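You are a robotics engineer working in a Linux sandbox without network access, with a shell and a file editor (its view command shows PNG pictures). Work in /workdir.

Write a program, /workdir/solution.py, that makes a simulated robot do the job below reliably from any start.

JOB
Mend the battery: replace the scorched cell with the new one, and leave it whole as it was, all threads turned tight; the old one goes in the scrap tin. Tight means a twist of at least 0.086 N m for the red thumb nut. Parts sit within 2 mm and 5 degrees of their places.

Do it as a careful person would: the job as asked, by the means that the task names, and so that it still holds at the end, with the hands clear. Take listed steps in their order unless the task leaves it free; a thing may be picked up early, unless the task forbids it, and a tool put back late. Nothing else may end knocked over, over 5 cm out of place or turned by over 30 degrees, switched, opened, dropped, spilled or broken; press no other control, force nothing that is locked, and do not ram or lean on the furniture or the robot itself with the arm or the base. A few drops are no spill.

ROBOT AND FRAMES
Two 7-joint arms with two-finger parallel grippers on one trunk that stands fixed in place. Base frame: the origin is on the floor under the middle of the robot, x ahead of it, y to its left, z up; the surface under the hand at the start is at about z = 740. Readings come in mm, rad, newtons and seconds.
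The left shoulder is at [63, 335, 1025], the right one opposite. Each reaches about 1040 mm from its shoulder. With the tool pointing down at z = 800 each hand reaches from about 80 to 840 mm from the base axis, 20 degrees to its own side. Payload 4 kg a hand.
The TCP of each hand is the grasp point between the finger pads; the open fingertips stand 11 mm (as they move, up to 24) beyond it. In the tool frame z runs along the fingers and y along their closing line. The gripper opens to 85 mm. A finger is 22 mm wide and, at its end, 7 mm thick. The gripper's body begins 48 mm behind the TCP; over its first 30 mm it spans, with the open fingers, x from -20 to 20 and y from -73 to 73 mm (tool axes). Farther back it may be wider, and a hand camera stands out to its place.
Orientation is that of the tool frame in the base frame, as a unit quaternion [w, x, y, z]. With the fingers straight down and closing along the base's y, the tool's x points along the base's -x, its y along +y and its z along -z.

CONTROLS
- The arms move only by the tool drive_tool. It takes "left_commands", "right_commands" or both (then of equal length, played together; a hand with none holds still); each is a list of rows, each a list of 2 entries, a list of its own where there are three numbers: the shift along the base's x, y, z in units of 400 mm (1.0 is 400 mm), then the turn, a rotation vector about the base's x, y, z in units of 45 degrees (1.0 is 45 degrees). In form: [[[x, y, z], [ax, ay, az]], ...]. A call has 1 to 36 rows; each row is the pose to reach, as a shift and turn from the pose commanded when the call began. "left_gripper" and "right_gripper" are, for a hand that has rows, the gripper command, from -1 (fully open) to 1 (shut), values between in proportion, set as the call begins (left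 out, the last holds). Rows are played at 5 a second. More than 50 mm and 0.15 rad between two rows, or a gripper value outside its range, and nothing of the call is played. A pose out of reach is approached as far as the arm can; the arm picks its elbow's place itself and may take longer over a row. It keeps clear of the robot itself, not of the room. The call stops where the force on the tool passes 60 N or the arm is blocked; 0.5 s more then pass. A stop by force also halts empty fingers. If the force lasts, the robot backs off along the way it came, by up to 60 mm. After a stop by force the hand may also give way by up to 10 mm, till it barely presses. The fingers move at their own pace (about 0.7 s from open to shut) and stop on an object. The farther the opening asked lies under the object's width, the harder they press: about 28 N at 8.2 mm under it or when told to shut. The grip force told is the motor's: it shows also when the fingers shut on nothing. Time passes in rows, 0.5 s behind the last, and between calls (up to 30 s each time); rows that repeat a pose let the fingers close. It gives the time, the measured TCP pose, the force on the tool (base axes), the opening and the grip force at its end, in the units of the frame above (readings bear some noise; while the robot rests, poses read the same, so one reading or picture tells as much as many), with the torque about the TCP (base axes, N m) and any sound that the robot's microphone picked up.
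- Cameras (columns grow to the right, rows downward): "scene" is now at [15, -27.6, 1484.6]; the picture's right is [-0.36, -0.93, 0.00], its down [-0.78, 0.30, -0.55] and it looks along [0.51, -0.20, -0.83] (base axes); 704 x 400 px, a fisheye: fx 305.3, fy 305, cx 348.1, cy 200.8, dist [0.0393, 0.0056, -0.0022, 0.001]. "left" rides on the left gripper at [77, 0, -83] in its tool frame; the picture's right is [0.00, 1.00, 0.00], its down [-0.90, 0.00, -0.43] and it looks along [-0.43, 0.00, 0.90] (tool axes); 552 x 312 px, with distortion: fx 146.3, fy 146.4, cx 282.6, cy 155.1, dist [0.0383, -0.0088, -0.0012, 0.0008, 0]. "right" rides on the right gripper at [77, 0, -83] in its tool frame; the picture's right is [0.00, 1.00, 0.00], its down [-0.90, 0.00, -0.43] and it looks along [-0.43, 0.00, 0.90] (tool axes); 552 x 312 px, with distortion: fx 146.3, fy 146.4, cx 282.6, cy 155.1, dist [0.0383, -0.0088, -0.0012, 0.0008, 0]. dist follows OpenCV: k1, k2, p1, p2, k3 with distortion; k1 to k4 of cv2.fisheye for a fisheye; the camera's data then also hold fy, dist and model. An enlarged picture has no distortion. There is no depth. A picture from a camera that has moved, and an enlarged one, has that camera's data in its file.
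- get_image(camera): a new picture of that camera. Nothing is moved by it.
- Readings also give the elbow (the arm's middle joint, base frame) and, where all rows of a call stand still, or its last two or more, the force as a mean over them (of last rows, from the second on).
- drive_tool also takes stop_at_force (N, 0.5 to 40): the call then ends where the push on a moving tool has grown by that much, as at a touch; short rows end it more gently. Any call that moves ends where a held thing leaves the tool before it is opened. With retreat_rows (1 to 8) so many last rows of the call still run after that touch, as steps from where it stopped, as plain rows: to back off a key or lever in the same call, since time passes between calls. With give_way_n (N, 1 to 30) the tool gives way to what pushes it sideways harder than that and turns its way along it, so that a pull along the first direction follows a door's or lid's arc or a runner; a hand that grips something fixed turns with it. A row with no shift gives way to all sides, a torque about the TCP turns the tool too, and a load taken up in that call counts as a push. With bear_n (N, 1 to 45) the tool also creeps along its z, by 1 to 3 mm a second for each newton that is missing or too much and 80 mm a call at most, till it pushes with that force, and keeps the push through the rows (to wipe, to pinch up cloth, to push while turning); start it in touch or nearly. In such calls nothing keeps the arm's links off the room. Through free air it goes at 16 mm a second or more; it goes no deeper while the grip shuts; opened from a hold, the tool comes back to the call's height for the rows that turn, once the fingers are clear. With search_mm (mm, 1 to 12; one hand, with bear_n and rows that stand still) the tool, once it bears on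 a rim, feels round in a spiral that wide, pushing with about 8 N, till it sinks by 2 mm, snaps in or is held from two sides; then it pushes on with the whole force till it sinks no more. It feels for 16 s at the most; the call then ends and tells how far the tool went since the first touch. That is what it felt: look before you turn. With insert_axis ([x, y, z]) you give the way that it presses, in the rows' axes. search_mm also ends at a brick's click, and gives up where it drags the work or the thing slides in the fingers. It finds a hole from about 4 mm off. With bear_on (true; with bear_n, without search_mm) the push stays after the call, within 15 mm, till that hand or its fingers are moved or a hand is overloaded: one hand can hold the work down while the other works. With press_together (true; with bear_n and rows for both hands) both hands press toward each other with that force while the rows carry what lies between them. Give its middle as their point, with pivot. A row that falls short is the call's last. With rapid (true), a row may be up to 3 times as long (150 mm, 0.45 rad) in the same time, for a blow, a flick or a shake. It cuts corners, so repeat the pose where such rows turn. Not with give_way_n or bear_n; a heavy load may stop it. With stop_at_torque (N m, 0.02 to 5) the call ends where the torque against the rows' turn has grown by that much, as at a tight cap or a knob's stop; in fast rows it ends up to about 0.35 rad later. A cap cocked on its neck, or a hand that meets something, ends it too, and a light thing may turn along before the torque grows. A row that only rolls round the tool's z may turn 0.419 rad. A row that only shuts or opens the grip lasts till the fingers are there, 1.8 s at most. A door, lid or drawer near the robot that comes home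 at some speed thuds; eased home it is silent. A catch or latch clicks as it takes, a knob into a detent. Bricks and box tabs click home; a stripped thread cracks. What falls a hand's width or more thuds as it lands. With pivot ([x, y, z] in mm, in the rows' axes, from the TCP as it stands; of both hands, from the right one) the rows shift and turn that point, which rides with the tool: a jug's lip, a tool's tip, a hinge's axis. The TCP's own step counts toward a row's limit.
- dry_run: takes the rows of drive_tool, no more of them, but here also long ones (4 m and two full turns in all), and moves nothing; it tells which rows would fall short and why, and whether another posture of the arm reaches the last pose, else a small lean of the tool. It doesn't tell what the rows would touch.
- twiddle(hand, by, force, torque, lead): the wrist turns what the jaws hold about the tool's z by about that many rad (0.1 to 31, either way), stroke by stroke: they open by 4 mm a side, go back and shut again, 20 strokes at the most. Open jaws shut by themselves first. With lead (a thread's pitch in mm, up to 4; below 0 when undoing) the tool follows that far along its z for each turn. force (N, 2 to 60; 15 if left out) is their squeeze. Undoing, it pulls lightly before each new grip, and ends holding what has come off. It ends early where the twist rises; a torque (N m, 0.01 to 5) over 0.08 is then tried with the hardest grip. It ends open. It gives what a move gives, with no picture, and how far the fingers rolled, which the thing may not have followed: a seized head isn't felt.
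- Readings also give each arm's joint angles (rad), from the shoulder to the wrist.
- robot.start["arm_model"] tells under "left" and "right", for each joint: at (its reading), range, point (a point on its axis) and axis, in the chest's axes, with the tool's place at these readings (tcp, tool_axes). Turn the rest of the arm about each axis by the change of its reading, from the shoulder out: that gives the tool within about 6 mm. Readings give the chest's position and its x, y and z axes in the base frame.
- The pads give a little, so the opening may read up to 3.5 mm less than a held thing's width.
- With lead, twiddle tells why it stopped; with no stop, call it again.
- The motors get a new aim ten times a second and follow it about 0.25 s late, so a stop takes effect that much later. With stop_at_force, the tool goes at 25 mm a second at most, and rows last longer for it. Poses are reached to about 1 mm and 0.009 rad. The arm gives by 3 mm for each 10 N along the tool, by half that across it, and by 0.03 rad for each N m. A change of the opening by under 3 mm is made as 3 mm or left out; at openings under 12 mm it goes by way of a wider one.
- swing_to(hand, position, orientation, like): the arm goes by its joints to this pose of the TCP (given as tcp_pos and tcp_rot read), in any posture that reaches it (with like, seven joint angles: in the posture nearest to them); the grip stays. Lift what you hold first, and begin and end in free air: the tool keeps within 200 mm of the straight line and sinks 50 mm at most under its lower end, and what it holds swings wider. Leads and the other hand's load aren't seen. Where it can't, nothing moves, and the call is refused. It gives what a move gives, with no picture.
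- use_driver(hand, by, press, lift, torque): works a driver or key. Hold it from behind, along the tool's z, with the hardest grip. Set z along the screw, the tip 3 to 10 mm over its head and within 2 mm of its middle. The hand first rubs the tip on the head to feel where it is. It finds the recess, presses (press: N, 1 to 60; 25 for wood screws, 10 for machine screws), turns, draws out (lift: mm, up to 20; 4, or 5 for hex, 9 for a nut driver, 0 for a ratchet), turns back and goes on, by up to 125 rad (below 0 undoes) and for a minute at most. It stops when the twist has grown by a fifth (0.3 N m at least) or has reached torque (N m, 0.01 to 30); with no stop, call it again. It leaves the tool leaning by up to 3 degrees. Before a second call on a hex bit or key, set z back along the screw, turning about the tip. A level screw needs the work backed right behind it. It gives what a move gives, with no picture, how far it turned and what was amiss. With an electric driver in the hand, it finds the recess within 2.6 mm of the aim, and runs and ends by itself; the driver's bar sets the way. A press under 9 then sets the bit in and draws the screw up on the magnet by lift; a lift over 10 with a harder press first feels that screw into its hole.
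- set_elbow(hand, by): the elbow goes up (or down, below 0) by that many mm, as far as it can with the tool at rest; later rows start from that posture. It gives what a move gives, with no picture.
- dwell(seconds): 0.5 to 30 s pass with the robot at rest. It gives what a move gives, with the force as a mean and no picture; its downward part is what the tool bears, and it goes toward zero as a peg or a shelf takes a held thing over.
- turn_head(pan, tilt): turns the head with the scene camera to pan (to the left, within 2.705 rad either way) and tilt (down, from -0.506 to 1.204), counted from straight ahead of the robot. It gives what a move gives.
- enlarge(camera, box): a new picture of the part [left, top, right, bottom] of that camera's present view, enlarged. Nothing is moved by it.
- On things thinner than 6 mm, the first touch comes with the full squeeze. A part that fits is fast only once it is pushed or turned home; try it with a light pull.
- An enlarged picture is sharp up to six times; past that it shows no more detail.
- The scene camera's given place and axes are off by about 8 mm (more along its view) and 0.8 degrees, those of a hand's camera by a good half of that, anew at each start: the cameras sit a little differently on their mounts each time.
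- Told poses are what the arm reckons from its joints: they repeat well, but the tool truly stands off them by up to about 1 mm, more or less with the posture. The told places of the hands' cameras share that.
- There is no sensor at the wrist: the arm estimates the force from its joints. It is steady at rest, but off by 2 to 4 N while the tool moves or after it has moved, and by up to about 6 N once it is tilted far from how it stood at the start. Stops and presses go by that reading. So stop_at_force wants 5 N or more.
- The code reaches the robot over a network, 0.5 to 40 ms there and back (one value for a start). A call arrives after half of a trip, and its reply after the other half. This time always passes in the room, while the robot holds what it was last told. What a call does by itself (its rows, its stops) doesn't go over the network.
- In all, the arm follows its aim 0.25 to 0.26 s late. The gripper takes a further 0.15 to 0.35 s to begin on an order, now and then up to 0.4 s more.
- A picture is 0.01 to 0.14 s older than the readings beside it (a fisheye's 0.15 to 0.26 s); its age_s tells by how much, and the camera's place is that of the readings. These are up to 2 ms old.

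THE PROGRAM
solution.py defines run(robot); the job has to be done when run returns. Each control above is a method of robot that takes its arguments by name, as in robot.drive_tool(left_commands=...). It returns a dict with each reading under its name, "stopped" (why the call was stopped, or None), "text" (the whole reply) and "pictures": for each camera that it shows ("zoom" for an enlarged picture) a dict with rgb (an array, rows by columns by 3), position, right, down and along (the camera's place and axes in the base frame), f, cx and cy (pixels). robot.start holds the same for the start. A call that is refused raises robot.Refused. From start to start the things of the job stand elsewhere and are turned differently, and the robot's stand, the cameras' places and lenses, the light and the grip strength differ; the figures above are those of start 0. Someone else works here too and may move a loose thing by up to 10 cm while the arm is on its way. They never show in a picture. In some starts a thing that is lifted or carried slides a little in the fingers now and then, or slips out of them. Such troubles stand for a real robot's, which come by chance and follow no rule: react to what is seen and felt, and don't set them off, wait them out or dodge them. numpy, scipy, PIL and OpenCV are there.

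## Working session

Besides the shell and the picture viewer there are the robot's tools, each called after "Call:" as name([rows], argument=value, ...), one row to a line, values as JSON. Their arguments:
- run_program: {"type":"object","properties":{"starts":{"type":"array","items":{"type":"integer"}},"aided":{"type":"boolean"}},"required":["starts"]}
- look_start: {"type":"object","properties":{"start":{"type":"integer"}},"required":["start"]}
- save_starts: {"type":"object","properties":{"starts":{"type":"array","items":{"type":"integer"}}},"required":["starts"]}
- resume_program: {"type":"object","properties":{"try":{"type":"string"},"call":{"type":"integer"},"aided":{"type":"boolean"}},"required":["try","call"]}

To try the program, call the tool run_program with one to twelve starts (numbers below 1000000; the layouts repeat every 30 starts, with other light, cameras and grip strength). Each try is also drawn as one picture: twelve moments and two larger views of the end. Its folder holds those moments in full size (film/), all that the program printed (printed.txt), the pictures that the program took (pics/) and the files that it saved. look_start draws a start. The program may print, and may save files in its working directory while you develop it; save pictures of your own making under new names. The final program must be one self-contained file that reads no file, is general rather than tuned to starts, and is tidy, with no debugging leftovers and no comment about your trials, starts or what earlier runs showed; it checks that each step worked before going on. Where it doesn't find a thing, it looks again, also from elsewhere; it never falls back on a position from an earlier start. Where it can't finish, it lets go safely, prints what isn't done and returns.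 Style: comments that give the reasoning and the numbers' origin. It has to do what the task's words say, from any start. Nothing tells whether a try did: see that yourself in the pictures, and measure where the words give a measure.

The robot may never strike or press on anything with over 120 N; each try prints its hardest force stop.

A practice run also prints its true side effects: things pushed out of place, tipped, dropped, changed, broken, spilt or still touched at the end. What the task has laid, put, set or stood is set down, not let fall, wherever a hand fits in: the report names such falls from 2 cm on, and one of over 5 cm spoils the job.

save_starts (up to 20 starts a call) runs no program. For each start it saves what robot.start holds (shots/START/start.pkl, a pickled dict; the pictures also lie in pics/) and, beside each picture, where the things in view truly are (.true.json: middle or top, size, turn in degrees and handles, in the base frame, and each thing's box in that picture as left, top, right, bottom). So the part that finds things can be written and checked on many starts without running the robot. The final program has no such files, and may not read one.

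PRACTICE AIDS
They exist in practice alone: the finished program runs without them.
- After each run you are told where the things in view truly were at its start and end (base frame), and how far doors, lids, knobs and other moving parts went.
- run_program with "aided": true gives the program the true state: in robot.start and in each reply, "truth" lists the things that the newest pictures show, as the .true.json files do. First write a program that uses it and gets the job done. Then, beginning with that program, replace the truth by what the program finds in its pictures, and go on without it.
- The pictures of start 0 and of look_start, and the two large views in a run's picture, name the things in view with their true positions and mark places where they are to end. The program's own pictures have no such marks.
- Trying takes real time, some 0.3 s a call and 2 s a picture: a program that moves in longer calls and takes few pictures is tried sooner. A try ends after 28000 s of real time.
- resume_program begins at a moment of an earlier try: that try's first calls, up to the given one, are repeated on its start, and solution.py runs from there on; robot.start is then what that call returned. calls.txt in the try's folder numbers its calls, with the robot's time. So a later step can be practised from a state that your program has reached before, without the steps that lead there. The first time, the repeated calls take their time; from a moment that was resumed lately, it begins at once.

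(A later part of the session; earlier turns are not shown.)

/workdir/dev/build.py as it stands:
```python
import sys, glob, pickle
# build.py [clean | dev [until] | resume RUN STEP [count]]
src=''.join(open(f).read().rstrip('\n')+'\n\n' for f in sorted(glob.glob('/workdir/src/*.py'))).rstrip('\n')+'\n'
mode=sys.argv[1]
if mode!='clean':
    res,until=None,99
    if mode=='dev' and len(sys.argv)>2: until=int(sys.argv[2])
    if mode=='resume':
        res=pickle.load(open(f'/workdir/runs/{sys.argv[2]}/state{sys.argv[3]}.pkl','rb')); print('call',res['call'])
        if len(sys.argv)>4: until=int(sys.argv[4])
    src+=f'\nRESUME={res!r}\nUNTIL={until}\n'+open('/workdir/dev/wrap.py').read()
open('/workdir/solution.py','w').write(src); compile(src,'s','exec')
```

```bash
cd /workdir && head -c 29000 src/f_steps.py
```

```text
# ---------------------------------------------------------------- the job

LEANING = (0.76, 0.82, -0.19, 1.68, 1.04, -0.38, -0.57)     # the left arm's posture at the case, elbow up
RIM = (73.5, 40.5)  # the middle of the case's walls, from its centre
MISSES = ((0, 0), (0, 0), (1, 0), (-1, 0), (0, 1), (0, -1))         # offsets for a part that won't go over a stud


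class Job(Hands):
    """The steps of the repair. Each can be run again after a Trouble and goes on from what is."""

    def __init__(self, robot):
        super().__init__(robot)
        self.refused = robot.Refused
        self.home = None            # where the case stood at first
        self.bracing = None         # the left hand's way back, while it holds the case
        self.rest_joints = self.left.joints

    def begin(self):
        """Find the closed case, and learn from it how the camera truly sits on the hand."""
        self.left.go(LEFT_REST)
        self.rest_joints = self.left.joints
        self.right.go(hand_down(450, -450, 1020, self.right.pose.yaw))
        self.survey()
        for guess in self.bench.search(LID, RIM_Z, {})[:1 + self.attempt]:
            views = []
            for ahead, z, yaw in ((0, 930, 90), (0, 845, 180), (55, 845, 90), (-55, 845, 90), (0, 845, 0)):
                self.right.go(hand_down(guess.at[0] + ahead, guess.at[1], z, yaw))
                self.mind_elbow()
                views.append(self.look(guess(LID.points), 30))
                if len(views) == 1:
                    guess, quality = fit(LID, guess, views, FLAT, 14)
                    if quality < 0.2:
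                        break
            else:
                mount, lid, error = fit_mount(views, guess)
                if error < 0.3 and min(agreement(LID, lid, [view]) for view in views) > 0.3:
                    self.eye.mount = mount
                    self.home = self.things[CASE] = lid.raised(BOARD_Z - RIM_Z)
                    return
        raise Trouble("the closed case was not found")

    def take_stock(self):
        """Nothing is opened before all that the job needs is found, and known as in the way."""
        self.survey()
        self.find(TIN)
        self.find(NEW_CELL)

    # ------------------------------------------------ nuts

    def sweep(self, nut):
        """The range of the wrist for a stroke: up to a half turn, in which the camera stays clear."""
        heights = self.bench.heights({})
        clear = {angle for angle in range(-150, 161, 10)
                 if headroom(heights, wound(nut, LID_TOP_Z + NUTS[0].grip, angle), 30) > 0}
        for span in (180, 150, 120, 90, 60, 30):
            for low in sorted(clear, key=lambda angle: abs(angle + span / 2 + 20)):
                if clear.issuperset(range(low, low + span + 1, 10)):
                    return low, low + span
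        raise Trouble("there is no room to turn the nut")

    def saw_on_stud(self, part, pose):
        """Move the case to where a nut or its stud was seen. Dragged by one end, it turns about the other."""
        case, stud = self.things[CASE], STUDS[NUTS.index(part)]
        turn = np.degrees(case.inverse()(pose.at)[1] / (2 * stud))
        self.things[CASE] = Pose.flat(*pose.at[:2], BOARD_Z, case.yaw + turn) * Pose.flat(-stud, 0, 0, 0)

    def centre_on(self, part, angle):
        """Set the open fingers round a nut on its stud. Off its middle they drag the loose case a
        little with each stroke, so they are set a trifle toward where it stood at first."""
        nut = self.seat(part)
        # Low on the stud the fingertips stay 3.5 over the lid, whose end they would catch and turn.
        tool = wound(nut, max(nut.at[2], LID_TOP_Z + 2.5) + part.grip, angle)
        if apart(tool, self.right.pose) > 4 or self.right.pose.at[2] > tool.at[2] + 4:
            self.reach_down(tool, 32)
        else:
            if self.right.opening < 28:
                self.right.fingers(32)
            if abs(self.right.turn_to(tool)) > 5:
                self.right.roll(self.right.turn_to(tool))
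        nut, quality = fit(part, nut, [self.eye.look(nut(part.points), 8)], FLAT, 4)
        if quality < 0.4 or apart(nut, tool) > 5:
            raise Trouble(f"the {part.name} is not between the fingers")
        self.saw_on_stud(part, nut)
        back = self.home([STUDS[NUTS.index(part)], 0, 0]) - nut.at
        self.right.move(wound(nut.shifted(np.clip(0.1 * back, -0.5, 0.5)), tool.at[2], angle))

    def undo(self, part, degrees):
        """Undo a nut by strokes of the wrist, that far from tight, and grip it."""
        low, high = self.sweep(self.seat(part))
        if self.undone[part] >= degrees:
            self.centre_on(part, high)
        while self.undone[part] < degrees:
            self.centre_on(part, low)
            self.right.fingers(12)
            if abs(self.right.opening - part.width) > 3:
                raise Trouble(f"the fingers did not close on the {part.name}")
            self.right.roll(high - low, PITCH * (high - low) / 360)
            self.undone[part] += high - low
        self.grip(part, self.seat(part), part.width)

    def thread_holds(self, part):
        """Lift the gripped nut and see what fits the picture better: a lid that has stayed, or one
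        that has come along, level or tipping about the far end. If so, it is set down again."""
        self.saw_on_stud(part, self.right.pose * self.grasp)
        start, around = self.right.pose, self.seat(part)(box((-45, 45), (-45, 45), (0,)))
        lid, quality = fit(LID, self.seat(LID), [self.look(around)], FLAT, 6)
        if quality < 0.55:
            raise Trouble("the lid does not show beside the nut")
        for height in (16, 26):         # the second only if both fit
            self.right.move(start.raised(height), stride=2)
            view, rise, stud = self.look(around), self.right.pose.at[2] - start.at[2], STUDS[NUTS.index(part)]
            tips = np.linspace(0, -np.sign(stud) * np.degrees(rise / (abs(stud) + LID.size[0] / 2)), 3)
            lifted = [lid * Pose([stud, 0, rise], about([0, 1, 0], tip)) * Pose.flat(-stud, 0, 0, 0) for tip in tips]
            stayed, *came = (agreement(LID, pose, [view], play=1) for pose in (lid, *lifted))   # the joints' play
            if min(stayed, max(came)) < 0.55:
                break
        if stayed > max(0.5, *came):
            return False
        self.right.feel(start)
        return True

    def unscrew(self, part):
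        """Turn a nut off its stud and lift it."""
        nut = self.inspect(part, self.seat(part))
        if not nut:
            raise Trouble(f"the {part.name} is not on its stud")
        self.saw_on_stud(part, nut)
        for beyond in range(100, 1500, 180):
            self.undo(part, THREAD + beyond)
            if not self.thread_holds(part):
                self.fitted.discard(part)
                return self.rise()
            self.let_go()
        raise Trouble(f"the {part.name} does not come off")

    def start_nut(self, part):
        """Set a nut on its stud and catch the thread; it is let go only once that holds."""
        self.pick_up(part)
        for miss in MISSES:
            self.find(CASE)
            self.undone[part] = THREAD
            low, high = self.sweep(self.seat(part))
            self.travel(wound(self.seat(part), SAFE_Z, high))
            self.check_grasp()
            # The lid has play on the studs, so the stud itself is the mark.
            stud = Pose.flat(*self.seat(part).at[:2], STUD_Z, 0)
            stud, quality = fit(STUD, stud, [self.look(stud(STUD.points), 8)], FLAT, 3)
            if quality > 0.5:
                self.saw_on_stud(part, stud)
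            nut = Pose.flat(*self.seat(part).at + [*miss, 0], (self.right.pose * self.grasp).yaw)
            if abs(self.lower(nut, approach=4)) < 3.5:
                self.fitted.add(part)       # if anything goes wrong from here on, it must not be lifted
                self.right.roll(low - high, -1.0)
                self.undone[part] -= high - low
                if self.thread_holds(part):
                    return self.let_go()
                self.fitted.discard(part)
        raise Trouble(f"the {part.name} does not catch its thread")

    def screw_on(self, part):
        if part in self.fitted:
            self.find(CASE)
            if not self.inspect(part, self.seat(part)):
                self.lose(part)
        if part not in self.fitted:
            self.start_nut(part)
        self.tighten(part)

    def tighten(self, part):
        """Twiddle till the twist holds twice. 0.13 and 0.15 N m are well over the 0.086 asked for,
        and under the 0.2 at which the loose case would turn along."""
        low, high = self.sweep(self.seat(part))
        rises = 0
        for _ in range(int(self.undone[part] / (high - low)) + 6):
            stroke = 17 if rises else high - low - 5
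            self.centre_on(part, high)
            self.right.call("twiddle", by=float(np.radians(stroke)), lead=PITCH, torque=0.15 if rises else 0.13)
            rises = rises + 1 if "rose to the torque" in self.right.stopped else 0
            if not rises:
                self.undone[part] -= stroke
            elif rises == 2 and self.undone[part] < THREAD / 3:
                self.undone[part] = 0
                return self.rise()
            elif rises == 2:
                self.unscrew(part)
                raise Trouble(f"the {part.name} binds before it is down")
        raise Trouble(f"the {part.name} does not get tight")

    # ------------------------------------------------ lid and bar

    def take_off(self, part):
        """Take a nut, the lid or the bar off the case and park it on the board."""
        if part not in self.fitted:
            return
        self.survey()
        self.find(CASE)
        place = self.parking(part)
        if part in NUTS:
            self.unscrew(part)
        else:
            self.pick(part, self.seat(part), part.hand(self.seat(part)), part.width)
        self.put_down(place)

    def put_on(self, part):
        """Lower the bar or the lid over the studs; only with both in their holes does it get down."""
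        if part in self.fitted:
            return
        self.pick_up(part)
        for miss in MISSES:
            self.find(CASE)
            seat = self.seat(part)
            self.travel(part.hand(seat))
            self.check_grasp()
            # With one hole over its stud it would tip, and be too high by half the stud.
            stud = STUD_Z - seat.at[2]
            if abs(self.lower(seat * Pose.flat(*miss, 0, 0), approach=stud + 3)) < stud / 3:
                self.let_go()
                return self.check_seat(part)
        raise Trouble(f"the {part.name} does not go over the studs")

    def check_seat(self, part):
        """Look at the bar or the lid as if it had fallen: left on a stud, it is over 5 too high."""
        seat = self.seat(part)
        self.lose(part)
        pose = self.things[part] = self.inspect(part, seat) or seat
        if pose.at[2] > seat.at[2] + 4:
            raise Trouble(f"the {part.name} does not sit on the case")
        self.forget(part)
        self.fitted.add(part)

    # ------------------------------------------------ cells

    def find_slot(self):
        """The scorched cell is the one that is not blue; the new one has to lie the same way round."""
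        case, view = self.find(CASE), self.close_views[0]
        slots = [Pose.flat(along, 0, CELL_Z - BOARD_Z, 90) for along in SLOTS]
        blue = [colours(view.along_top(case * slot, -18, 18))["blue"].mean() for slot in slots]
        if np.sum(np.array(blue) > 0.4) != len(SLOTS) - 1:
            raise Trouble("it is not plain which cell is scorched")
        self.slot = case.inverse() * view.red_end_first(case * slots[np.argmin(blue)])

    def holds(self):
        """Poses and openings for the left hand, best first. A fingertip lies on each of two rims at
        the case's left end, across it or across a corner; the hand leans far out, to leave the
        room above to the right hand."""
        case, heights = self.things[CASE], self.bench.heights({})
        holds = []
        for skew in (-60, -45, -30, -12, 12, 30, 45, 60):
            # The nearer the cell, the better the lever; the right hand needs some 45 round the slot.
            along = min(-42 if abs(skew) <= 30 else -24, self.slot.at[0] - 22)
            sine, cosine, side = abs(np.sin(np.radians(skew))), np.cos(np.radians(skew)), np.sign(skew)
            chord = min(2 * RIM[1] / cosine, (RIM[0] + along) / sine)
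            middle = case([along - sine * chord / 2, side * (cosine * chord / 2 - RIM[1]), RIM_Z - BOARD_Z])
            opening, heading = chord - 4.4, case.yaw + 180 + skew       # the pads' middles over the rims
            for lean in (55, 65):       # steeper, its camera would meet the right hand
                axes = hand_down(0, 0, 0, heading).axes @ about([0, 1, 0], lean)
                tool = Pose(middle + axes @ [11, 0, 2 - tip_reach(opening)], axes)
                # With the elbow up, the hand can come from headings up to 130.
                cost = abs(heading - 105) + abs(skew) / 2 + abs(lean - 55) + 3 * max(heading - 125, 0)
                cost += 3 * max(30 - spare_reach("left", tool), 0) + 10 * max(5 - headroom(heights, tool, opening), 0)
                holds.append((cost, len(holds), tool, opening))
        return [hold[2:] for hold in sorted(holds)]

    def brace(self):
        """The clips hold a cell harder than the case weighs, so the left hand bears on the case."""
        for tool, opening in self.holds()[self.attempt:]:
            try:
                self.left.swing(tool.shifted(40 * UP - 60 * tool.axes[:, 2]), like=LEANING)
                break
            except self.refused:
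                continue
        else:
            raise Trouble("the left hand cannot get to the case")
        self.bracing = self.left.pose
        self.left.go(tool.raised(12), opening)
        if not self.left.feel(tool.raised(-12)):
            self.left.move(self.left.pose.raised(-8))   # the arm gives, and so bears on with about 9 N
        if abs(self.left.pose.at[2] - tool.at[2] - 1) > 4:
            raise Trouble("the left hand did not find the case's rim")

    def unbrace(self):
        if self.bracing:
            self.left.move(self.left.pose.raised(24))
            self.left.move(self.bracing.raised(30))
            self.left.swing(LEFT_REST, like=self.rest_joints)
            self.bracing = None

    def case_lies_flat(self):
        """Look at the case without moving the hand, and renew its pose. A long side fits a tipped case
        too; the free end, with some 20 points of the outline, fits only one that lies on the board."""
        view = self.look(self.things[CASE](CASE.points), 10)
        case, quality = fit(CASE, self.things[CASE], [view], FLAT, 8)
        if quality < 0.5 or np.sum(matches(CASE, case, view)[0][:, 0] > RIM[0] - 1) < 6:
            return False
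        self.things[CASE] = case
        return True

    def pull_out(self, part, high=0.0):
        """Take a cell out of the slot, where it lies that much too high."""
        self.travel(Pose([*self.seat(part).at[:2], SAFE_Z + 25], self.cell_hand().axes), 27)
        self.brace()
        self.case_lies_flat()           # the left hand may have shifted it
        tool = self.cell_hand().raised(high)
        self.pick(part, self.seat(part).raised(high), tool, part.width)
        if not self.case_lies_flat():
            self.fitted.add(part)
            self.right.feel(tool, guard=22)
            raise Trouble("the case tips up with the cell")
        self.rise()
        self.unbrace()

    def lies_in_tin(self):
        """Whether the scorched cell's red cap shows inside the tin."""
        tin = self.find(TIN)
        rgb, seen = from_above(self.close_views, BOARD_Z + 15)
        inside = seen & (outside_by(GRID, tin, TIN.size - 8) == 0)
        return np.sum(colours(rgb)["red"] & inside) * CELL_MM ** 2 > 40      # the cap shows 10 by 18

    def scrap_old_cell(self):
        if OLD_CELL in self.fitted:
            self.find(TIN)
            self.find_slot()
            self.pull_out(OLD_CELL)
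        elif self.lies_in_tin():
            return
        else:
            self.pick_up(OLD_CELL)
        tin, heights = self.find(TIN), self.bench.heights({})
        place = max((tin * Pose.flat(0, 0, 4 - OLD_CELL.foot, turn) for turn in (0, 180)),      # its floor is 4 up
                    key=lambda pose: 10 * min(headroom(heights, pose * self.grasp.inverse(), 27), 0)
                    - abs(wind(pose * self.grasp.inverse())) / 100)
        if self.lower(place, approach=8) > 15:      # on the rim it would be 18; less is a slide in the fingers
            raise Trouble("the scorched cell did not get to the tin's floor")
        self.let_go()
        self.things[OLD_CELL] = place
        if not self.lies_in_tin():
            raise Trouble("the scorched cell is not in the tin")

    def cell_hand(self):
        """The tool at the slot, the way round that suits the wrist."""
        return min((OLD_CELL.hand(self.seat(OLD_CELL) * turn) for turn in (Pose.flat(0, 0, 0, 0), HALF_TURN)),
                   key=lambda tool: abs(wind(tool)))

    def fit_new_cell(self):
        if NEW_CELL not in self.fitted:
            self.survey()
            self.pick_up(NEW_CELL)
            if abs(self.grasp.axes[0, 0]) < 0.9 or abs(self.grasp.at[0]) > 8 \
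                    or abs(wind(self.seat(NEW_CELL) * self.grasp.inverse())) > 150:
                self.put_down(self.parking(NEW_CELL, self.grasp))       # this grip would not do in the case
                self.pick_up(NEW_CELL)
            self.travel(self.seat(NEW_CELL) * self.grasp.inverse())
            self.find(CASE)
            # The clips snap at 10 N. On the case's wall it would be 27 too high; less may be a slide.
            if not -4 < self.lower(self.seat(NEW_CELL), approach=22, guard=22) < 15:
                raise Trouble("the new cell does not go into its clips")
            self.let_go()
            self.fitted.add(NEW_CELL)
        high = self.press_home()
        if high < -2.5:
            self.lose(NEW_CELL)
            raise Trouble("the new cell is not in the slot")
        self.find(CASE)
        seat = self.seat(NEW_CELL)
        if high > 2.5 or self.close_views[0].red_end_first(seat).axes[:, 0] @ seat.axes[:, 0] < 0:
            self.pull_out(NEW_CELL, high)
            raise Trouble("the new cell does not sit in its clips, or lies the wrong way round")

    def press_home(self):
        """Press on the new cell at both clips with the shut fingertips; gives how much too high it is."""
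        self.rise()
        heights = []
        for along in (-14, 14, -14):        # the first place again, for a cell that rocks
            tool = self.cell_hand().shifted(along * self.seat(NEW_CELL).axes[:, 0])
            tool.at[2] = CELL_Z + NEW_CELL.top + tip_reach(0)
            self.right.go(tool.raised(25), 0)
            self.right.feel(tool.raised(-14), guard=18)
            heights.append(self.right.pose.at[2] - tool.at[2])
            self.right.go(tool.raised(25))
        return max(heights[1:], key=abs)

    # ------------------------------------------------ when a step goes wrong, and the end

    def note_fall(self):
        """What has slipped out is looked for under the hand. A cell that falls over its slot is
        caught by the clips, and is pulled or pressed from there."""
        part, pose = self.held, self.right.pose * self.grasp
        self.held = self.grasp = None
        if part in CELLS and apart(pose, self.seat(part)) < 6:
            self.fitted.add(part)
            return
        level = self.seat(part).at[2] + 3 if self.over_case(pose) else BOARD_Z - part.foot
        self.lose(part)
        self.things[part] = Pose.flat(*pose.at[:2], level, pose.yaw)

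    def fetch(self, part):
        """Take up a fallen part. A nut that sits on its stud may be in the thread; it is tried with a
        pull first, since at the very mouth of the thread it would jam if it were turned back."""
        self.survey()
        if part in NUTS and apart(self.find(part), self.seat(part)) < 2.5:
            self.forget(part)
            self.fitted.add(part)
            self.undone[part] = THREAD + 100
            self.unscrew(part)
        else:
            self.pick_up(part)

    def free_hands(self):
        """Take both hands off the work, and park what is held or has fallen. A fallen cell is left
        to its own step, which takes it however it lies."""
        if self.held and not self.right.holds:
            self.note_fall()
        if self.held in self.fitted:
            self.let_go()
        if not self.held and self.right.pose.at[2] < SAFE_Z - 3:
            self.right.fingers(max(self.right.opening, 27))
        self.rise()
        self.unbrace()
        for part in self.astray - set(CELLS):
            self.fetch(part)
        if self.held:
            self.put_down(self.parking(self.held, self.grasp))

    def set_back(self):
        """If turning the nuts has dragged the case by over half of what is allowed, slide it back."""
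        for _ in range(3):
            case = self.find(CASE)
            if apart(case, self.home) < 25 and abs(wrap(case.yaw - self.home.yaw)) < 15:
                return
            self.reach_down(LID.hand(self.seat(LID)), LID.width + LID.gap)
            self.right.fingers(0)
            self.right.move(self.home * case.inverse() * self.right.pose, stride=3, stop_at_force=20)
            self.things[CASE] = self.home
            self.right.fingers(LID.width + LID.gap)
        raise Trouble("the case does not go back to its place")

    def finish(self):
        place = self.bench.board if self.bench else self.right.pose
        self.travel(hand_down(*place.at[:2], 1020, 90), 85)

    def steps(self):
        return ([("find the battery", self.begin), ("find the tin and the new cell", self.take_stock)]
                + [(f"take off the {part.name}", partial(self.take_off, part)) for part in (*NUTS, LID, BAR)]
                + [("put the scorched cell in the tin", self.scrap_old_cell), ("fit the new cell", self.fit_new_cell)]
                + [(f"put on the {part.name}", partial(self.put_on, part)) for part in (BAR, LID)]
                + [(f"screw on the {part.name}", partial(self.screw_on, part)) for part in NUTS]
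                + [("leave the battery in its place", self.set_back), ("take the hands clear", self.finish)])

    def carry_out(self, name, step):
        """Try a step till it works. A picture that shows nothing of use ends in a ValueError."""
        for self.attempt in range(ATTEMPTS):
            try:
                self.free_hands()
                step()
                return True
            except (Trouble, self.refused, ValueError) as trouble:
                print(f"{name}: {trouble}")
        return False


def run(robot):
    job = Job(robot)
    steps = job.steps()
    while steps and job.carry_out(*steps[0]):
        steps.pop(0)
    if steps:
        job.astray.clear()
        job.carry_out("let go", job.finish)
        print("Not done:", "; ".join(name for name, _ in steps))
    else:
        print("The battery is mended.")
```

```bash
cd /workdir && python3 dev/build.py clean && cp -r src dev/src_048 && awk 'length>120{print FILENAME": "FNR": "length}' solution.py; wc -l solution.py; grep -n -i "truth\|pickle\|open(\|debug\|TODO" solution.py; python3 -m pyflakes solution.py 2>&1 | head; tail -16 solution.py
```

```text
1483 solution.py
python3.13: No module named pyflakes
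            except (Trouble, self.refused, ValueError) as trouble:
                print(f"{name}: {trouble}")
        return False


def run(robot):
    job = Job(robot)
    steps = job.steps()
    while steps and job.carry_out(*steps[0]):
        steps.pop(0)
    if steps:
        job.astray.clear()
        job.carry_out("let go", job.finish)
        print("Not done:", "; ".join(name for name, _ in steps))
    else:
        print("The battery is mended.")
```

Call:
run_program(starts=[177,178,179,180,181,182,183,184,185,186,203])

```text
start 177: the program ran to its end; ended at 1164 s after 575 calls; force stops 0; side effects: none; picture: runs/048_start177/film.png
truly, at the start (base frame, mm): battery case middle [435.0, -463.0, 772.0], turned -105.0 degrees; battery case lid middle [435.0, -463.0, 797.0], turned -105.0 degrees; cell middle [678.0, -443.0, 749.0], turned -172.0 degrees; red thumb nut middle [451.0, -403.0, 793.0], turned -105.0 degrees; red thumb nut middle [419.0, -523.0, 793.0], turned -105.0 degrees; scrap tin top [464.0, -643.0, 754.0], turned 151.0 degrees; mailer front wall middle [387.0, 0.0, 741.0], turned to 0.0 degrees (shut 90.0, open 0.0); mailer right front ear middle [388.0, -110.0, 741.0], turned to -0.0 degrees (shut 90.0, open 0.0); mailer middle [475.0, 0.0, 741.0], turned -90.0 degrees; scrap tin middle [464.0, -643.0, 761.0], turned 151.0 degrees; mailer right outer wall middle [475.0, -120.0, 741.0], turned to -0.0 degrees (shut 90.0, open 0.0); mailer left front ear middle [388.0, 110.0, 741.0], turned to -0.0 degrees (shut 90.0, open 0.0); green kit board middle [498.0, -537.0, 748.0], turned -94.0 degrees; mailer right wall top middle [475.0, -155.0, 741.0], turned to 0.0 degrees (shut 90.0, open 0.0); mailer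 left outer wall middle [475.0, 120.0, 741.0], turned to -0.0 degrees (shut 90.0, open 0.0); mailer back wall middle [563.0, 0.0, 741.0], turned to -0.0 degrees (shut 90.0, open 0.0)
truly, at the end (base frame, mm): battery case middle [437.0, -449.0, 772.0], turned -106.0 degrees; battery case lid middle [437.0, -449.0, 797.0], turned -106.0 degrees; cell middle [437.0, -449.0, 765.0], turned -106.0 degrees; red thumb nut middle [454.0, -390.0, 793.0], turned 18.0 degrees; red thumb nut middle [420.0, -509.0, 793.0], turned 52.0 degrees; scorched cell middle [459.0, -650.0, 763.0], turned -120.0 degrees; scrap tin top [464.0, -643.0, 754.0], turned 151.0 degrees; green kit board middle [498.0, -537.0, 748.0], turned -94.0 degrees; scrap tin middle [464.0, -643.0, 761.0], turned 151.0 degrees; mailer left front ear middle [388.0, 110.0, 741.0], turned to -0.0 degrees (shut 90.0, open 0.0); mailer front wall middle [387.0, 0.0, 741.0], turned to 0.0 degrees (shut 90.0, open 0.0); mailer left outer wall middle [475.0, 120.0, 741.0], turned to -0.0 degrees (shut 90.0, open 0.0); mailer left wall top middle [475.0, 155.0, 741.0], turned to 0.0 degrees (shut 90.0, open 0.0); mailer left inner wall middle [475.0, 189.0, 741.0], turned to 0.0 degrees (shut 90.0, open 0.0); mailer middle [475.0, 0.0, 741.0], turned -90.0 degrees; label middle [575.0, -240.0, 816.0], turned -90.0 degrees
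truly, parts that move: mailer front wall turns from 90 (shut) to 0 (open) degrees: 0 at the start, 0 to 0 on the way, 0 at the end; mailer right front ear turns from 90 (shut) to 0 (open) degrees: -0 at the start, -0 to -0 on the way, -0 at the end; mailer right outer wall turns from 90 (shut) to 0 (open) degrees: -0 at the start, -0 to -0 on the way, -0 at the end; mailer left front ear turns from 90 (shut) to 0 (open) degrees: -0 at the start, -0 to -0 on the way, -0 at the end; mailer right wall top turns from 90 (shut) to 0 (open) degrees: 0 at the start, 0 to 0 on the way, 0 at the end; mailer left outer wall turns from 90 (shut) to 0 (open) degrees: -0 at the start, -0 to -0 on the way, -0 at the end; mailer back wall turns from 90 (shut) to 0 (open) degrees: -0 at the start, -0 to -0 on the way, -0 at the end; mailer left wall top turns from 90 (shut) to 0 (open) degrees: 0 at the start, 0 to 0 on the way, 0 at the end
The battery is mended.

start 178: the program ran to its end; ended at 1133 s after 560 calls; force stops 0; side effects: none; picture: runs/048_start178/film.png
truly, at the start (base frame, mm): battery case middle [425.0, -537.0, 772.0], turned -98.0 degrees; battery case lid middle [425.0, -537.0, 797.0], turned -98.0 degrees; cell middle [376.0, -396.0, 759.0], turned -51.0 degrees; red thumb nut middle [433.0, -475.0, 793.0], turned -98.0 degrees; red thumb nut middle [417.0, -598.0, 793.0], turned -98.0 degrees; scrap tin top [537.0, -481.0, 754.0], turned 100.0 degrees; mailer middle [375.0, 0.0, 741.0], turned -90.0 degrees; mailer back wall middle [463.0, 0.0, 741.0], turned to -0.0 degrees (shut 90.0, open 0.0); mailer front wall middle [287.0, 0.0, 741.0], turned to 0.0 degrees (shut 90.0, open 0.0); mailer right outer wall middle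 [375.0, -120.0, 741.0], turned to -0.0 degrees (shut 90.0, open 0.0); mailer left outer wall middle [375.0, 120.0, 741.0], turned to -0.0 degrees (shut 90.0, open 0.0); mailer right back ear middle [462.0, -110.0, 741.0], turned to 0.0 degrees (shut 90.0, open 0.0); mailer right front ear middle [288.0, -110.0, 741.0], turned to -0.0 degrees (shut 90.0, open 0.0); mailer right wall top middle [375.0, -155.0, 741.0], turned to 0.0 degrees (shut 90.0, open 0.0); mailer left back ear middle [462.0, 110.0, 741.0], turned to 0.0 degrees (shut 90.0, open 0.0); mailer left front ear middle [288.0, 110.0, 741.0], turned to -0.0 degrees (shut 90.0, open 0.0)
truly, at the end (base frame, mm): battery case middle [417.0, -532.0, 772.0], turned -101.0 degrees; battery case lid middle [418.0, -532.0, 797.0], turned -101.0 degrees; cell middle [417.0, -532.0, 765.0], turned -101.0 degrees; red thumb nut middle [429.0, -471.0, 793.0], turned 48.0 degrees; red thumb nut middle [406.0, -593.0, 793.0], turned -131.0 degrees; scorched cell middle [551.0, -478.0, 763.0], turned 12.0 degrees; scrap tin top [536.0, -481.0, 754.0], turned 101.0 degrees; green kit board middle [435.0, -514.0, 748.0], turned -84.0 degrees; scrap tin middle [536.0, -481.0, 761.0], turned 101.0 degrees; mailer left outer wall middle [375.0, 120.0, 741.0], turned to -0.0 degrees (shut 90.0, open 0.0); mailer left wall top middle [375.0, 155.0, 741.0], turned to 0.0 degrees (shut 90.0, open 0.0); mailer left back ear middle [462.0, 110.0, 741.0], turned to 0.0 degrees (shut 90.0, open 0.0); mailer left front ear middle [288.0, 110.0, 741.0], turned to -0.0 degrees (shut 90.0, open 0.0); mailer left inner wall middle [375.0, 189.0, 741.0], turned to 0.0 degrees (shut 90.0, open 0.0); mailer middle [375.0, 0.0, 741.0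], turned -90.0 degrees; label middle [475.0, -240.0, 816.0], turned -90.0 degrees
truly, parts that move: mailer back wall turns from 90 (shut) to 0 (open) degrees: -0 at the start, -0 to -0 on the way, -0 at the end; mailer front wall turns from 90 (shut) to 0 (open) degrees: 0 at the start, 0 to 0 on the way, 0 at the end; mailer right outer wall turns from 90 (shut) to 0 (open) degrees: -0 at the start, -0 to -0 on the way, -0 at the end; mailer left outer wall turns from 90 (shut) to 0 (open) degrees: -0 at the start, -0 to -0 on the way, -0 at the end; mailer right back ear turns from 90 (shut) to 0 (open) degrees: 0 at the start, 0 to 0 on the way, 0 at the end; mailer right front ear turns from 90 (shut) to 0 (open) degrees: -0 at the start, -0 to -0 on the way, -0 at the end; mailer right wall top turns from 90 (shut) to 0 (open) degrees: 0 at the start, 0 to 0 on the way, 0 at the end; mailer left back ear turns from 90 (shut) to 0 (open) degrees: 0 at the start, 0 to 0 on the way, 0 at the end
The battery is mended.

start 179: the program ran to its end; ended at 1174 s after 577 calls; force stops 0; side effects: none; picture: runs/048_start179/film.png
truly, at the start (base frame, mm): battery case middle [413.0, -532.0, 772.0], turned -78.0 degrees; battery case lid middle [413.0, -532.0, 797.0], turned -78.0 degrees; cell middle [557.0, -383.0, 759.0], turned 176.0 degrees; red thumb nut middle [400.0, -471.0, 793.0], turned -78.0 degrees; red thumb nut middle [426.0, -593.0, 793.0], turned -78.0 degrees; scrap tin top [535.0, -515.0, 754.0], turned 175.0 degrees; scrap tin middle [535.0, -515.0, 761.0], turned 175.0 degrees; green kit board middle [431.0, -479.0, 748.0], turned -85.0 degrees; label middle [475.0, -190.0, 816.0], turned -90.0 degrees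; battery leaflet middle [741.0, -420.0, 873.0], turned -82.0 degrees; label feeder middle [536.0, -190.0, 777.0], turned -90.0 degrees; mailer right back ear middle [462.0, -60.0, 741.0], turned to 0.0 degrees (shut 90.0, open 0.0); mailer right outer wall middle [375.0, -70.0, 741.0], turned to -0.0 degrees (shut 90.0, open 0.0); mailer right wall top middle [375.0, -105.0, 741.0], turned to 0.0 degrees (shut 90.0, open 0.0); mailer right inner wall middle [375.0, -139.0, 741.0], turned to 0.0 degrees (shut 90.0, open 0.0); mailer right lid wing middle [550.0, -50.0, 741.0], turned to 0.0 degrees (shut 90.0, open 0.0)
truly, at the end (base frame, mm): battery case middle [406.0, -530.0, 772.0], turned -82.0 degrees; battery case lid middle [406.0, -530.0, 797.0], turned -82.0 degrees; cell middle [406.0, -530.0, 765.0], turned -81.0 degrees; red thumb nut middle [396.0, -468.0, 793.0], turned 63.0 degrees; red thumb nut middle [415.0, -591.0, 793.0], turned 81.0 degrees; scorched cell middle [537.0, -500.0, 763.0], turned 84.0 degrees; scrap tin top [536.0, -516.0, 754.0], turned 175.0 degrees; green kit board middle [431.0, -479.0, 748.0], turned -85.0 degrees; scrap tin middle [536.0, -516.0, 761.0], turned 175.0 degrees; mailer middle [375.0, 50.0, 741.0], turned -90.0 degrees; mailer left outer wall middle [375.0, 170.0, 741.0], turned to -0.0 degrees (shut 90.0, open 0.0); mailer front wall middle [287.0, 50.0, 741.0], turned to 0.0 degrees (shut 90.0, open 0.0); mailer back wall middle [463.0, 50.0, 741.0], turned to -0.0 degrees (shut 90.0, open 0.0); mailer left wall top middle [375.0, 205.0, 741.0], turned to 0.0 degrees (shut 90.0, open 0.0); mailer left front ear middle [288.0, 160.0, 741.0], turned to -0.0 degrees (shut 90.0, open 0.0); mailer left back ear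 middle [462.0, 160.0, 741.0], turned to 0.0 degrees (shut 90.0, open 0.0)
truly, parts that move: mailer right back ear turns from 90 (shut) to 0 (open) degrees: 0 at the start, 0 to 0 on the way, 0 at the end; mailer right outer wall turns from 90 (shut) to 0 (open) degrees: -0 at the start, -0 to -0 on the way, -0 at the end; mailer right wall top turns from 90 (shut) to 0 (open) degrees: 0 at the start, 0 to 0 on the way, 0 at the end; mailer right inner wall turns from 90 (shut) to 0 (open) degrees: 0 at the start, 0 to 0 on the way, 0 at the end; mailer right lid wing turns from 90 (shut) to 0 (open) degrees: 0 at the start, 0 to 0 on the way, 0 at the end; mailer left outer wall turns from 90 (shut) to 0 (open) degrees: -0 at the start, -0 to -0 on the way, -0 at the end; mailer front wall turns from 90 (shut) to 0 (open) degrees: 0 at the start, 0 to 0 on the way, 0 at the end; mailer back wall turns from 90 (shut) to 0 (open) degrees: -0 at the start, -0 to -0 on the way, -0 at the end
The battery is mended.

start 180: the program ran to its end; ended at 1203 s after 605 calls; force stops 0; side effects: none; picture: runs/048_start180/film.png
truly, at the start (base frame, mm): battery case middle [400.0, -468.0, 772.0], turned -85.0 degrees; battery case lid middle [400.0, -468.0, 797.0], turned -85.0 degrees; cell middle [535.0, -355.0, 759.0], turned 88.0 degrees; red thumb nut middle [395.0, -406.0, 793.0], turned -85.0 degrees; red thumb nut middle [406.0, -530.0, 793.0], turned -85.0 degrees; scrap tin top [516.0, -570.0, 754.0], turned -133.0 degrees; label middle [525.0, -190.0, 816.0], turned -90.0 degrees; scrap tin middle [516.0, -570.0, 761.0], turned -133.0 degrees; mailer right outer wall middle [425.0, -70.0, 741.0], turned to -0.0 degrees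 (shut 90.0, open 0.0); mailer right wall top middle [425.0, -105.0, 741.0], turned to 0.0 degrees (shut 90.0, open 0.0); mailer right back ear middle [512.0, -60.0, 741.0], turned to 0.0 degrees (shut 90.0, open 0.0); mailer right inner wall middle [425.0, -139.0, 741.0], turned to 0.0 degrees (shut 90.0, open 0.0); green kit board middle [464.0, -460.0, 748.0], turned -98.0 degrees; label feeder middle [586.0, -190.0, 777.0], turned -90.0 degrees; mailer right front ear middle [338.0, -60.0, 741.0], turned to -0.0 degrees (shut 90.0, open 0.0); microcontroller middle [425.0, -212.0, 748.0], turned -4.0 degrees
truly, at the end (base frame, mm): battery case middle [402.0, -462.0, 772.0], turned -86.0 degrees; battery case lid middle [402.0, -462.0, 797.0], turned -86.0 degrees; cell middle [402.0, -462.0, 765.0], turned -86.0 degrees; red thumb nut middle [397.0, -400.0, 793.0], turned 75.0 degrees; red thumb nut middle [406.0, -524.0, 793.0], turned 57.0 degrees; scorched cell middle [517.0, -571.0, 763.0], turned 137.0 degrees; scrap tin top [516.0, -570.0, 754.0], turned -133.0 degrees; green kit board middle [464.0, -460.0, 748.0], turned -98.0 degrees; scrap tin middle [516.0, -570.0, 761.0], turned -133.0 degrees; mailer front wall middle [337.0, 50.0, 741.0], turned to 0.0 degrees (shut 90.0, open 0.0); mailer middle [425.0, 50.0, 741.0], turned -90.0 degrees; mailer left front ear middle [338.0, 160.0, 741.0], turned to -0.0 degrees (shut 90.0, open 0.0); mailer left outer wall middle [425.0, 170.0, 741.0], turned to -0.0 degrees (shut 90.0, open 0.0); mailer left wall top middle [425.0, 205.0, 741.0], turned to 0.0 degrees (shut 90.0, open 0.0); label middle [525.0, -190.0, 816.0], turned -90.0 degrees; mailer back wall middle [513.0, 50.0, 741.0], turned to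 -0.0 degrees (shut 90.0, open 0.0)
truly, parts that move: mailer right outer wall turns from 90 (shut) to 0 (open) degrees: -0 at the start, -0 to -0 on the way, -0 at the end; mailer right wall top turns from 90 (shut) to 0 (open) degrees: 0 at the start, 0 to 0 on the way, 0 at the end; mailer right back ear turns from 90 (shut) to 0 (open) degrees: 0 at the start, 0 to 0 on the way, 0 at the end; mailer right inner wall turns from 90 (shut) to 0 (open) degrees: 0 at the start, 0 to 0 on the way, 0 at the end; mailer right front ear turns from 90 (shut) to 0 (open) degrees: -0 at the start, -0 to -0 on the way, -0 at the end; mailer front wall turns from 90 (shut) to 0 (open) degrees: 0 at the start, 0 to 0 on the way, 0 at the end; mailer left front ear turns from 90 (shut) to 0 (open) degrees: -0 at the start, -0 to -0 on the way, -0 at the end; mailer left outer wall turns from 90 (shut) to 0 (open) degrees: -0 at the start, -0 to -0 on the way, -0 at the end
take off the lid: it slipped out of the fingers
The battery is mended.

start 181: the program ran to its end; ended at 1173 s after 590 calls; force stops 0; side effects: none; picture: runs/048_start181/film.png
truly, at the start (base frame, mm): battery case middle [404.0, -343.0, 772.0], turned -77.0 degrees; battery case lid middle [404.0, -343.0, 797.0], turned -77.0 degrees; cell middle [545.0, -385.0, 759.0], turned -144.0 degrees; red thumb nut middle [390.0, -283.0, 793.0], turned -77.0 degrees; red thumb nut middle [417.0, -404.0, 793.0], turned -77.0 degrees; scrap tin top [389.0, -548.0, 754.0], turned -42.0 degrees; label middle [475.0, -140.0, 816.0], turned -90.0 degrees; mailer right outer wall middle [375.0, -20.0, 741.0], turned to -0.0 degrees (shut 90.0, open 0.0); mailer right wall top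 middle [375.0, -55.0, 741.0], turned to 0.0 degrees (shut 90.0, open 0.0); mailer right inner wall middle [375.0, -89.0, 741.0], turned to 0.0 degrees (shut 90.0, open 0.0); mailer right back ear middle [462.0, -10.0, 741.0], turned to 0.0 degrees (shut 90.0, open 0.0); mailer right front ear middle [288.0, -10.0, 741.0], turned to -0.0 degrees (shut 90.0, open 0.0); scrap tin middle [389.0, -548.0, 761.0], turned -42.0 degrees; mailer middle [375.0, 100.0, 741.0], turned -90.0 degrees; microcontroller middle [375.0, -162.0, 748.0], turned -4.0 degrees; mailer back wall middle [463.0, 100.0, 741.0], turned to -0.0 degrees (shut 90.0, open 0.0)
truly, at the end (base frame, mm): battery case middle [402.0, -340.0, 772.0], turned -78.0 degrees; battery case lid middle [401.0, -339.0, 797.0], turned -78.0 degrees; cell middle [402.0, -340.0, 765.0], turned -78.0 degrees; red thumb nut middle [389.0, -279.0, 793.0], turned 64.0 degrees; red thumb nut middle [415.0, -400.0, 793.0], turned 77.0 degrees; scorched cell middle [391.0, -546.0, 763.0], turned -132.0 degrees; scrap tin top [389.0, -548.0, 754.0], turned -42.0 degrees; green kit board middle [424.0, -421.0, 748.0], turned -102.0 degrees; scrap tin middle [389.0, -548.0, 761.0], turned -42.0 degrees; mailer middle [375.0, 100.0, 741.0], turned -90.0 degrees; mailer front wall middle [287.0, 100.0, 741.0], turned to 0.0 degrees (shut 90.0, open 0.0); mailer back wall middle [463.0, 100.0, 741.0], turned to -0.0 degrees (shut 90.0, open 0.0); mailer right outer wall middle [375.0, -20.0, 741.0], turned to -0.0 degrees (shut 90.0, open 0.0); mailer left outer wall middle [375.0, 220.0, 741.0], turned to -0.0 degrees (shut 90.0, open 0.0); mailer right front ear middle [288.0, -10.0, 741.0], turned to -0.0 degrees (shut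 90.0, open 0.0); mailer right back ear middle [462.0, -10.0, 741.0], turned to 0.0 degrees (shut 90.0, open 0.0)
truly, parts that move: mailer right outer wall turns from 90 (shut) to 0 (open) degrees: -0 at the start, -0 to -0 on the way, -0 at the end; mailer right wall top turns from 90 (shut) to 0 (open) degrees: 0 at the start, 0 to 0 on the way, 0 at the end; mailer right inner wall turns from 90 (shut) to 0 (open) degrees: 0 at the start, 0 to 0 on the way, 0 at the end; mailer right back ear turns from 90 (shut) to 0 (open) degrees: 0 at the start, 0 to 0 on the way, 0 at the end; mailer right front ear turns from 90 (shut) to 0 (open) degrees: -0 at the start, -0 to -0 on the way, -0 at the end; mailer back wall turns from 90 (shut) to 0 (open) degrees: -0 at the start, -0 to -0 on the way, -0 at the end; mailer front wall turns from 90 (shut) to 0 (open) degrees: 0 at the start, 0 to 0 on the way, 0 at the end; mailer left outer wall turns from 90 (shut) to 0 (open) degrees: -0 at the start, -0 to -0 on the way, -0 at the end
fit the new cell: it slipped out of the fingers
The battery is mended.

start 182: the program ran to its end; ended at 1178 s after 583 calls; force stops 0; side effects: none; picture: runs/048_start182/film.png
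truly, at the start (base frame, mm): battery case middle [418.0, -406.0, 772.0], turned -102.0 degrees; battery case lid middle [418.0, -406.0, 797.0], turned -102.0 degrees; cell middle [574.0, -406.0, 759.0], turned -19.0 degrees; red thumb nut middle [431.0, -345.0, 793.0], turned -102.0 degrees; red thumb nut middle [405.0, -466.0, 793.0], turned -102.0 degrees; scrap tin top [411.0, -618.0, 754.0], turned -74.0 degrees; label middle [475.0, -190.0, 816.0], turned -90.0 degrees; mailer right outer wall middle [375.0, -70.0, 741.0], turned to -0.0 degrees (shut 90.0, open 0.0); mailer middle [375.0, 50.0, 741.0], turned -90.0 degrees; mailer right wall top middle [375.0, -105.0, 741.0], turned to 0.0 degrees (shut 90.0, open 0.0); mailer right back ear middle [462.0, -60.0, 741.0], turned to 0.0 degrees (shut 90.0, open 0.0); mailer right front ear middle [288.0, -60.0, 741.0], turned to -0.0 degrees (shut 90.0, open 0.0); scrap tin middle [411.0, -618.0, 761.0], turned -74.0 degrees; mailer back wall middle [463.0, 50.0, 741.0], turned to -0.0 degrees (shut 90.0, open 0.0); mailer front wall middle [287.0, 50.0, 741.0], turned to 0.0 degrees (shut 90.0, open 0.0); mailer right inner wall middle [375.0, -139.0, 741.0], turned to 0.0 degrees (shut 90.0, open 0.0)
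truly, at the end (base frame, mm): battery case middle [410.0, -410.0, 772.0], turned -103.0 degrees; battery case lid middle [409.0, -410.0, 797.0], turned -103.0 degrees; cell middle [410.0, -410.0, 765.0], turned 77.0 degrees; red thumb nut middle [423.0, -350.0, 793.0], turned 52.0 degrees; red thumb nut middle [396.0, -471.0, 793.0], turned 60.0 degrees; scorched cell middle [410.0, -618.0, 763.0], turned 15.0 degrees; scrap tin top [410.0, -619.0, 754.0], turned -75.0 degrees; green kit board middle [439.0, -479.0, 748.0], turned -91.0 degrees; scrap tin middle [410.0, -619.0, 761.0], turned -75.0 degrees; mailer middle [375.0, 50.0, 741.0], turned -90.0 degrees; mailer left outer wall middle [375.0, 170.0, 741.0], turned to -0.0 degrees (shut 90.0, open 0.0); mailer front wall middle [287.0, 50.0, 741.0], turned to 0.0 degrees (shut 90.0, open 0.0); mailer back wall middle [463.0, 50.0, 741.0], turned to -0.0 degrees (shut 90.0, open 0.0); mailer left wall top middle [375.0, 205.0, 741.0], turned to 0.0 degrees (shut 90.0, open 0.0); mailer left front ear middle [288.0, 160.0, 741.0], turned to -0.0 degrees (shut 90.0, open 0.0); mailer left back ear middle [462.0, 160.0, 741.0], turned to 0.0 degrees (shut 90.0, open 0.0)
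truly, parts that move: mailer right outer wall turns from 90 (shut) to 0 (open) degrees: -0 at the start, -0 to -0 on the way, -0 at the end; mailer right wall top turns from 90 (shut) to 0 (open) degrees: 0 at the start, 0 to 0 on the way, 0 at the end; mailer right back ear turns from 90 (shut) to 0 (open) degrees: 0 at the start, 0 to 0 on the way, 0 at the end; mailer right front ear turns from 90 (shut) to 0 (open) degrees: -0 at the start, -0 to -0 on the way, -0 at the end; mailer back wall turns from 90 (shut) to 0 (open) degrees: -0 at the start, -0 to -0 on the way, -0 at the end; mailer front wall turns from 90 (shut) to 0 (open) degrees: 0 at the start, 0 to 0 on the way, 0 at the end; mailer right inner wall turns from 90 (shut) to 0 (open) degrees: 0 at the start, 0 to 0 on the way, 0 at the end; mailer left outer wall turns from 90 (shut) to 0 (open) degrees: -0 at the start, -0 to -0 on the way, -0 at the end
The battery is mended.

start 183: the program ran to its end; ended at 1153 s after 558 calls; force stops 0; side effects: none; picture: runs/048_start183/film.png
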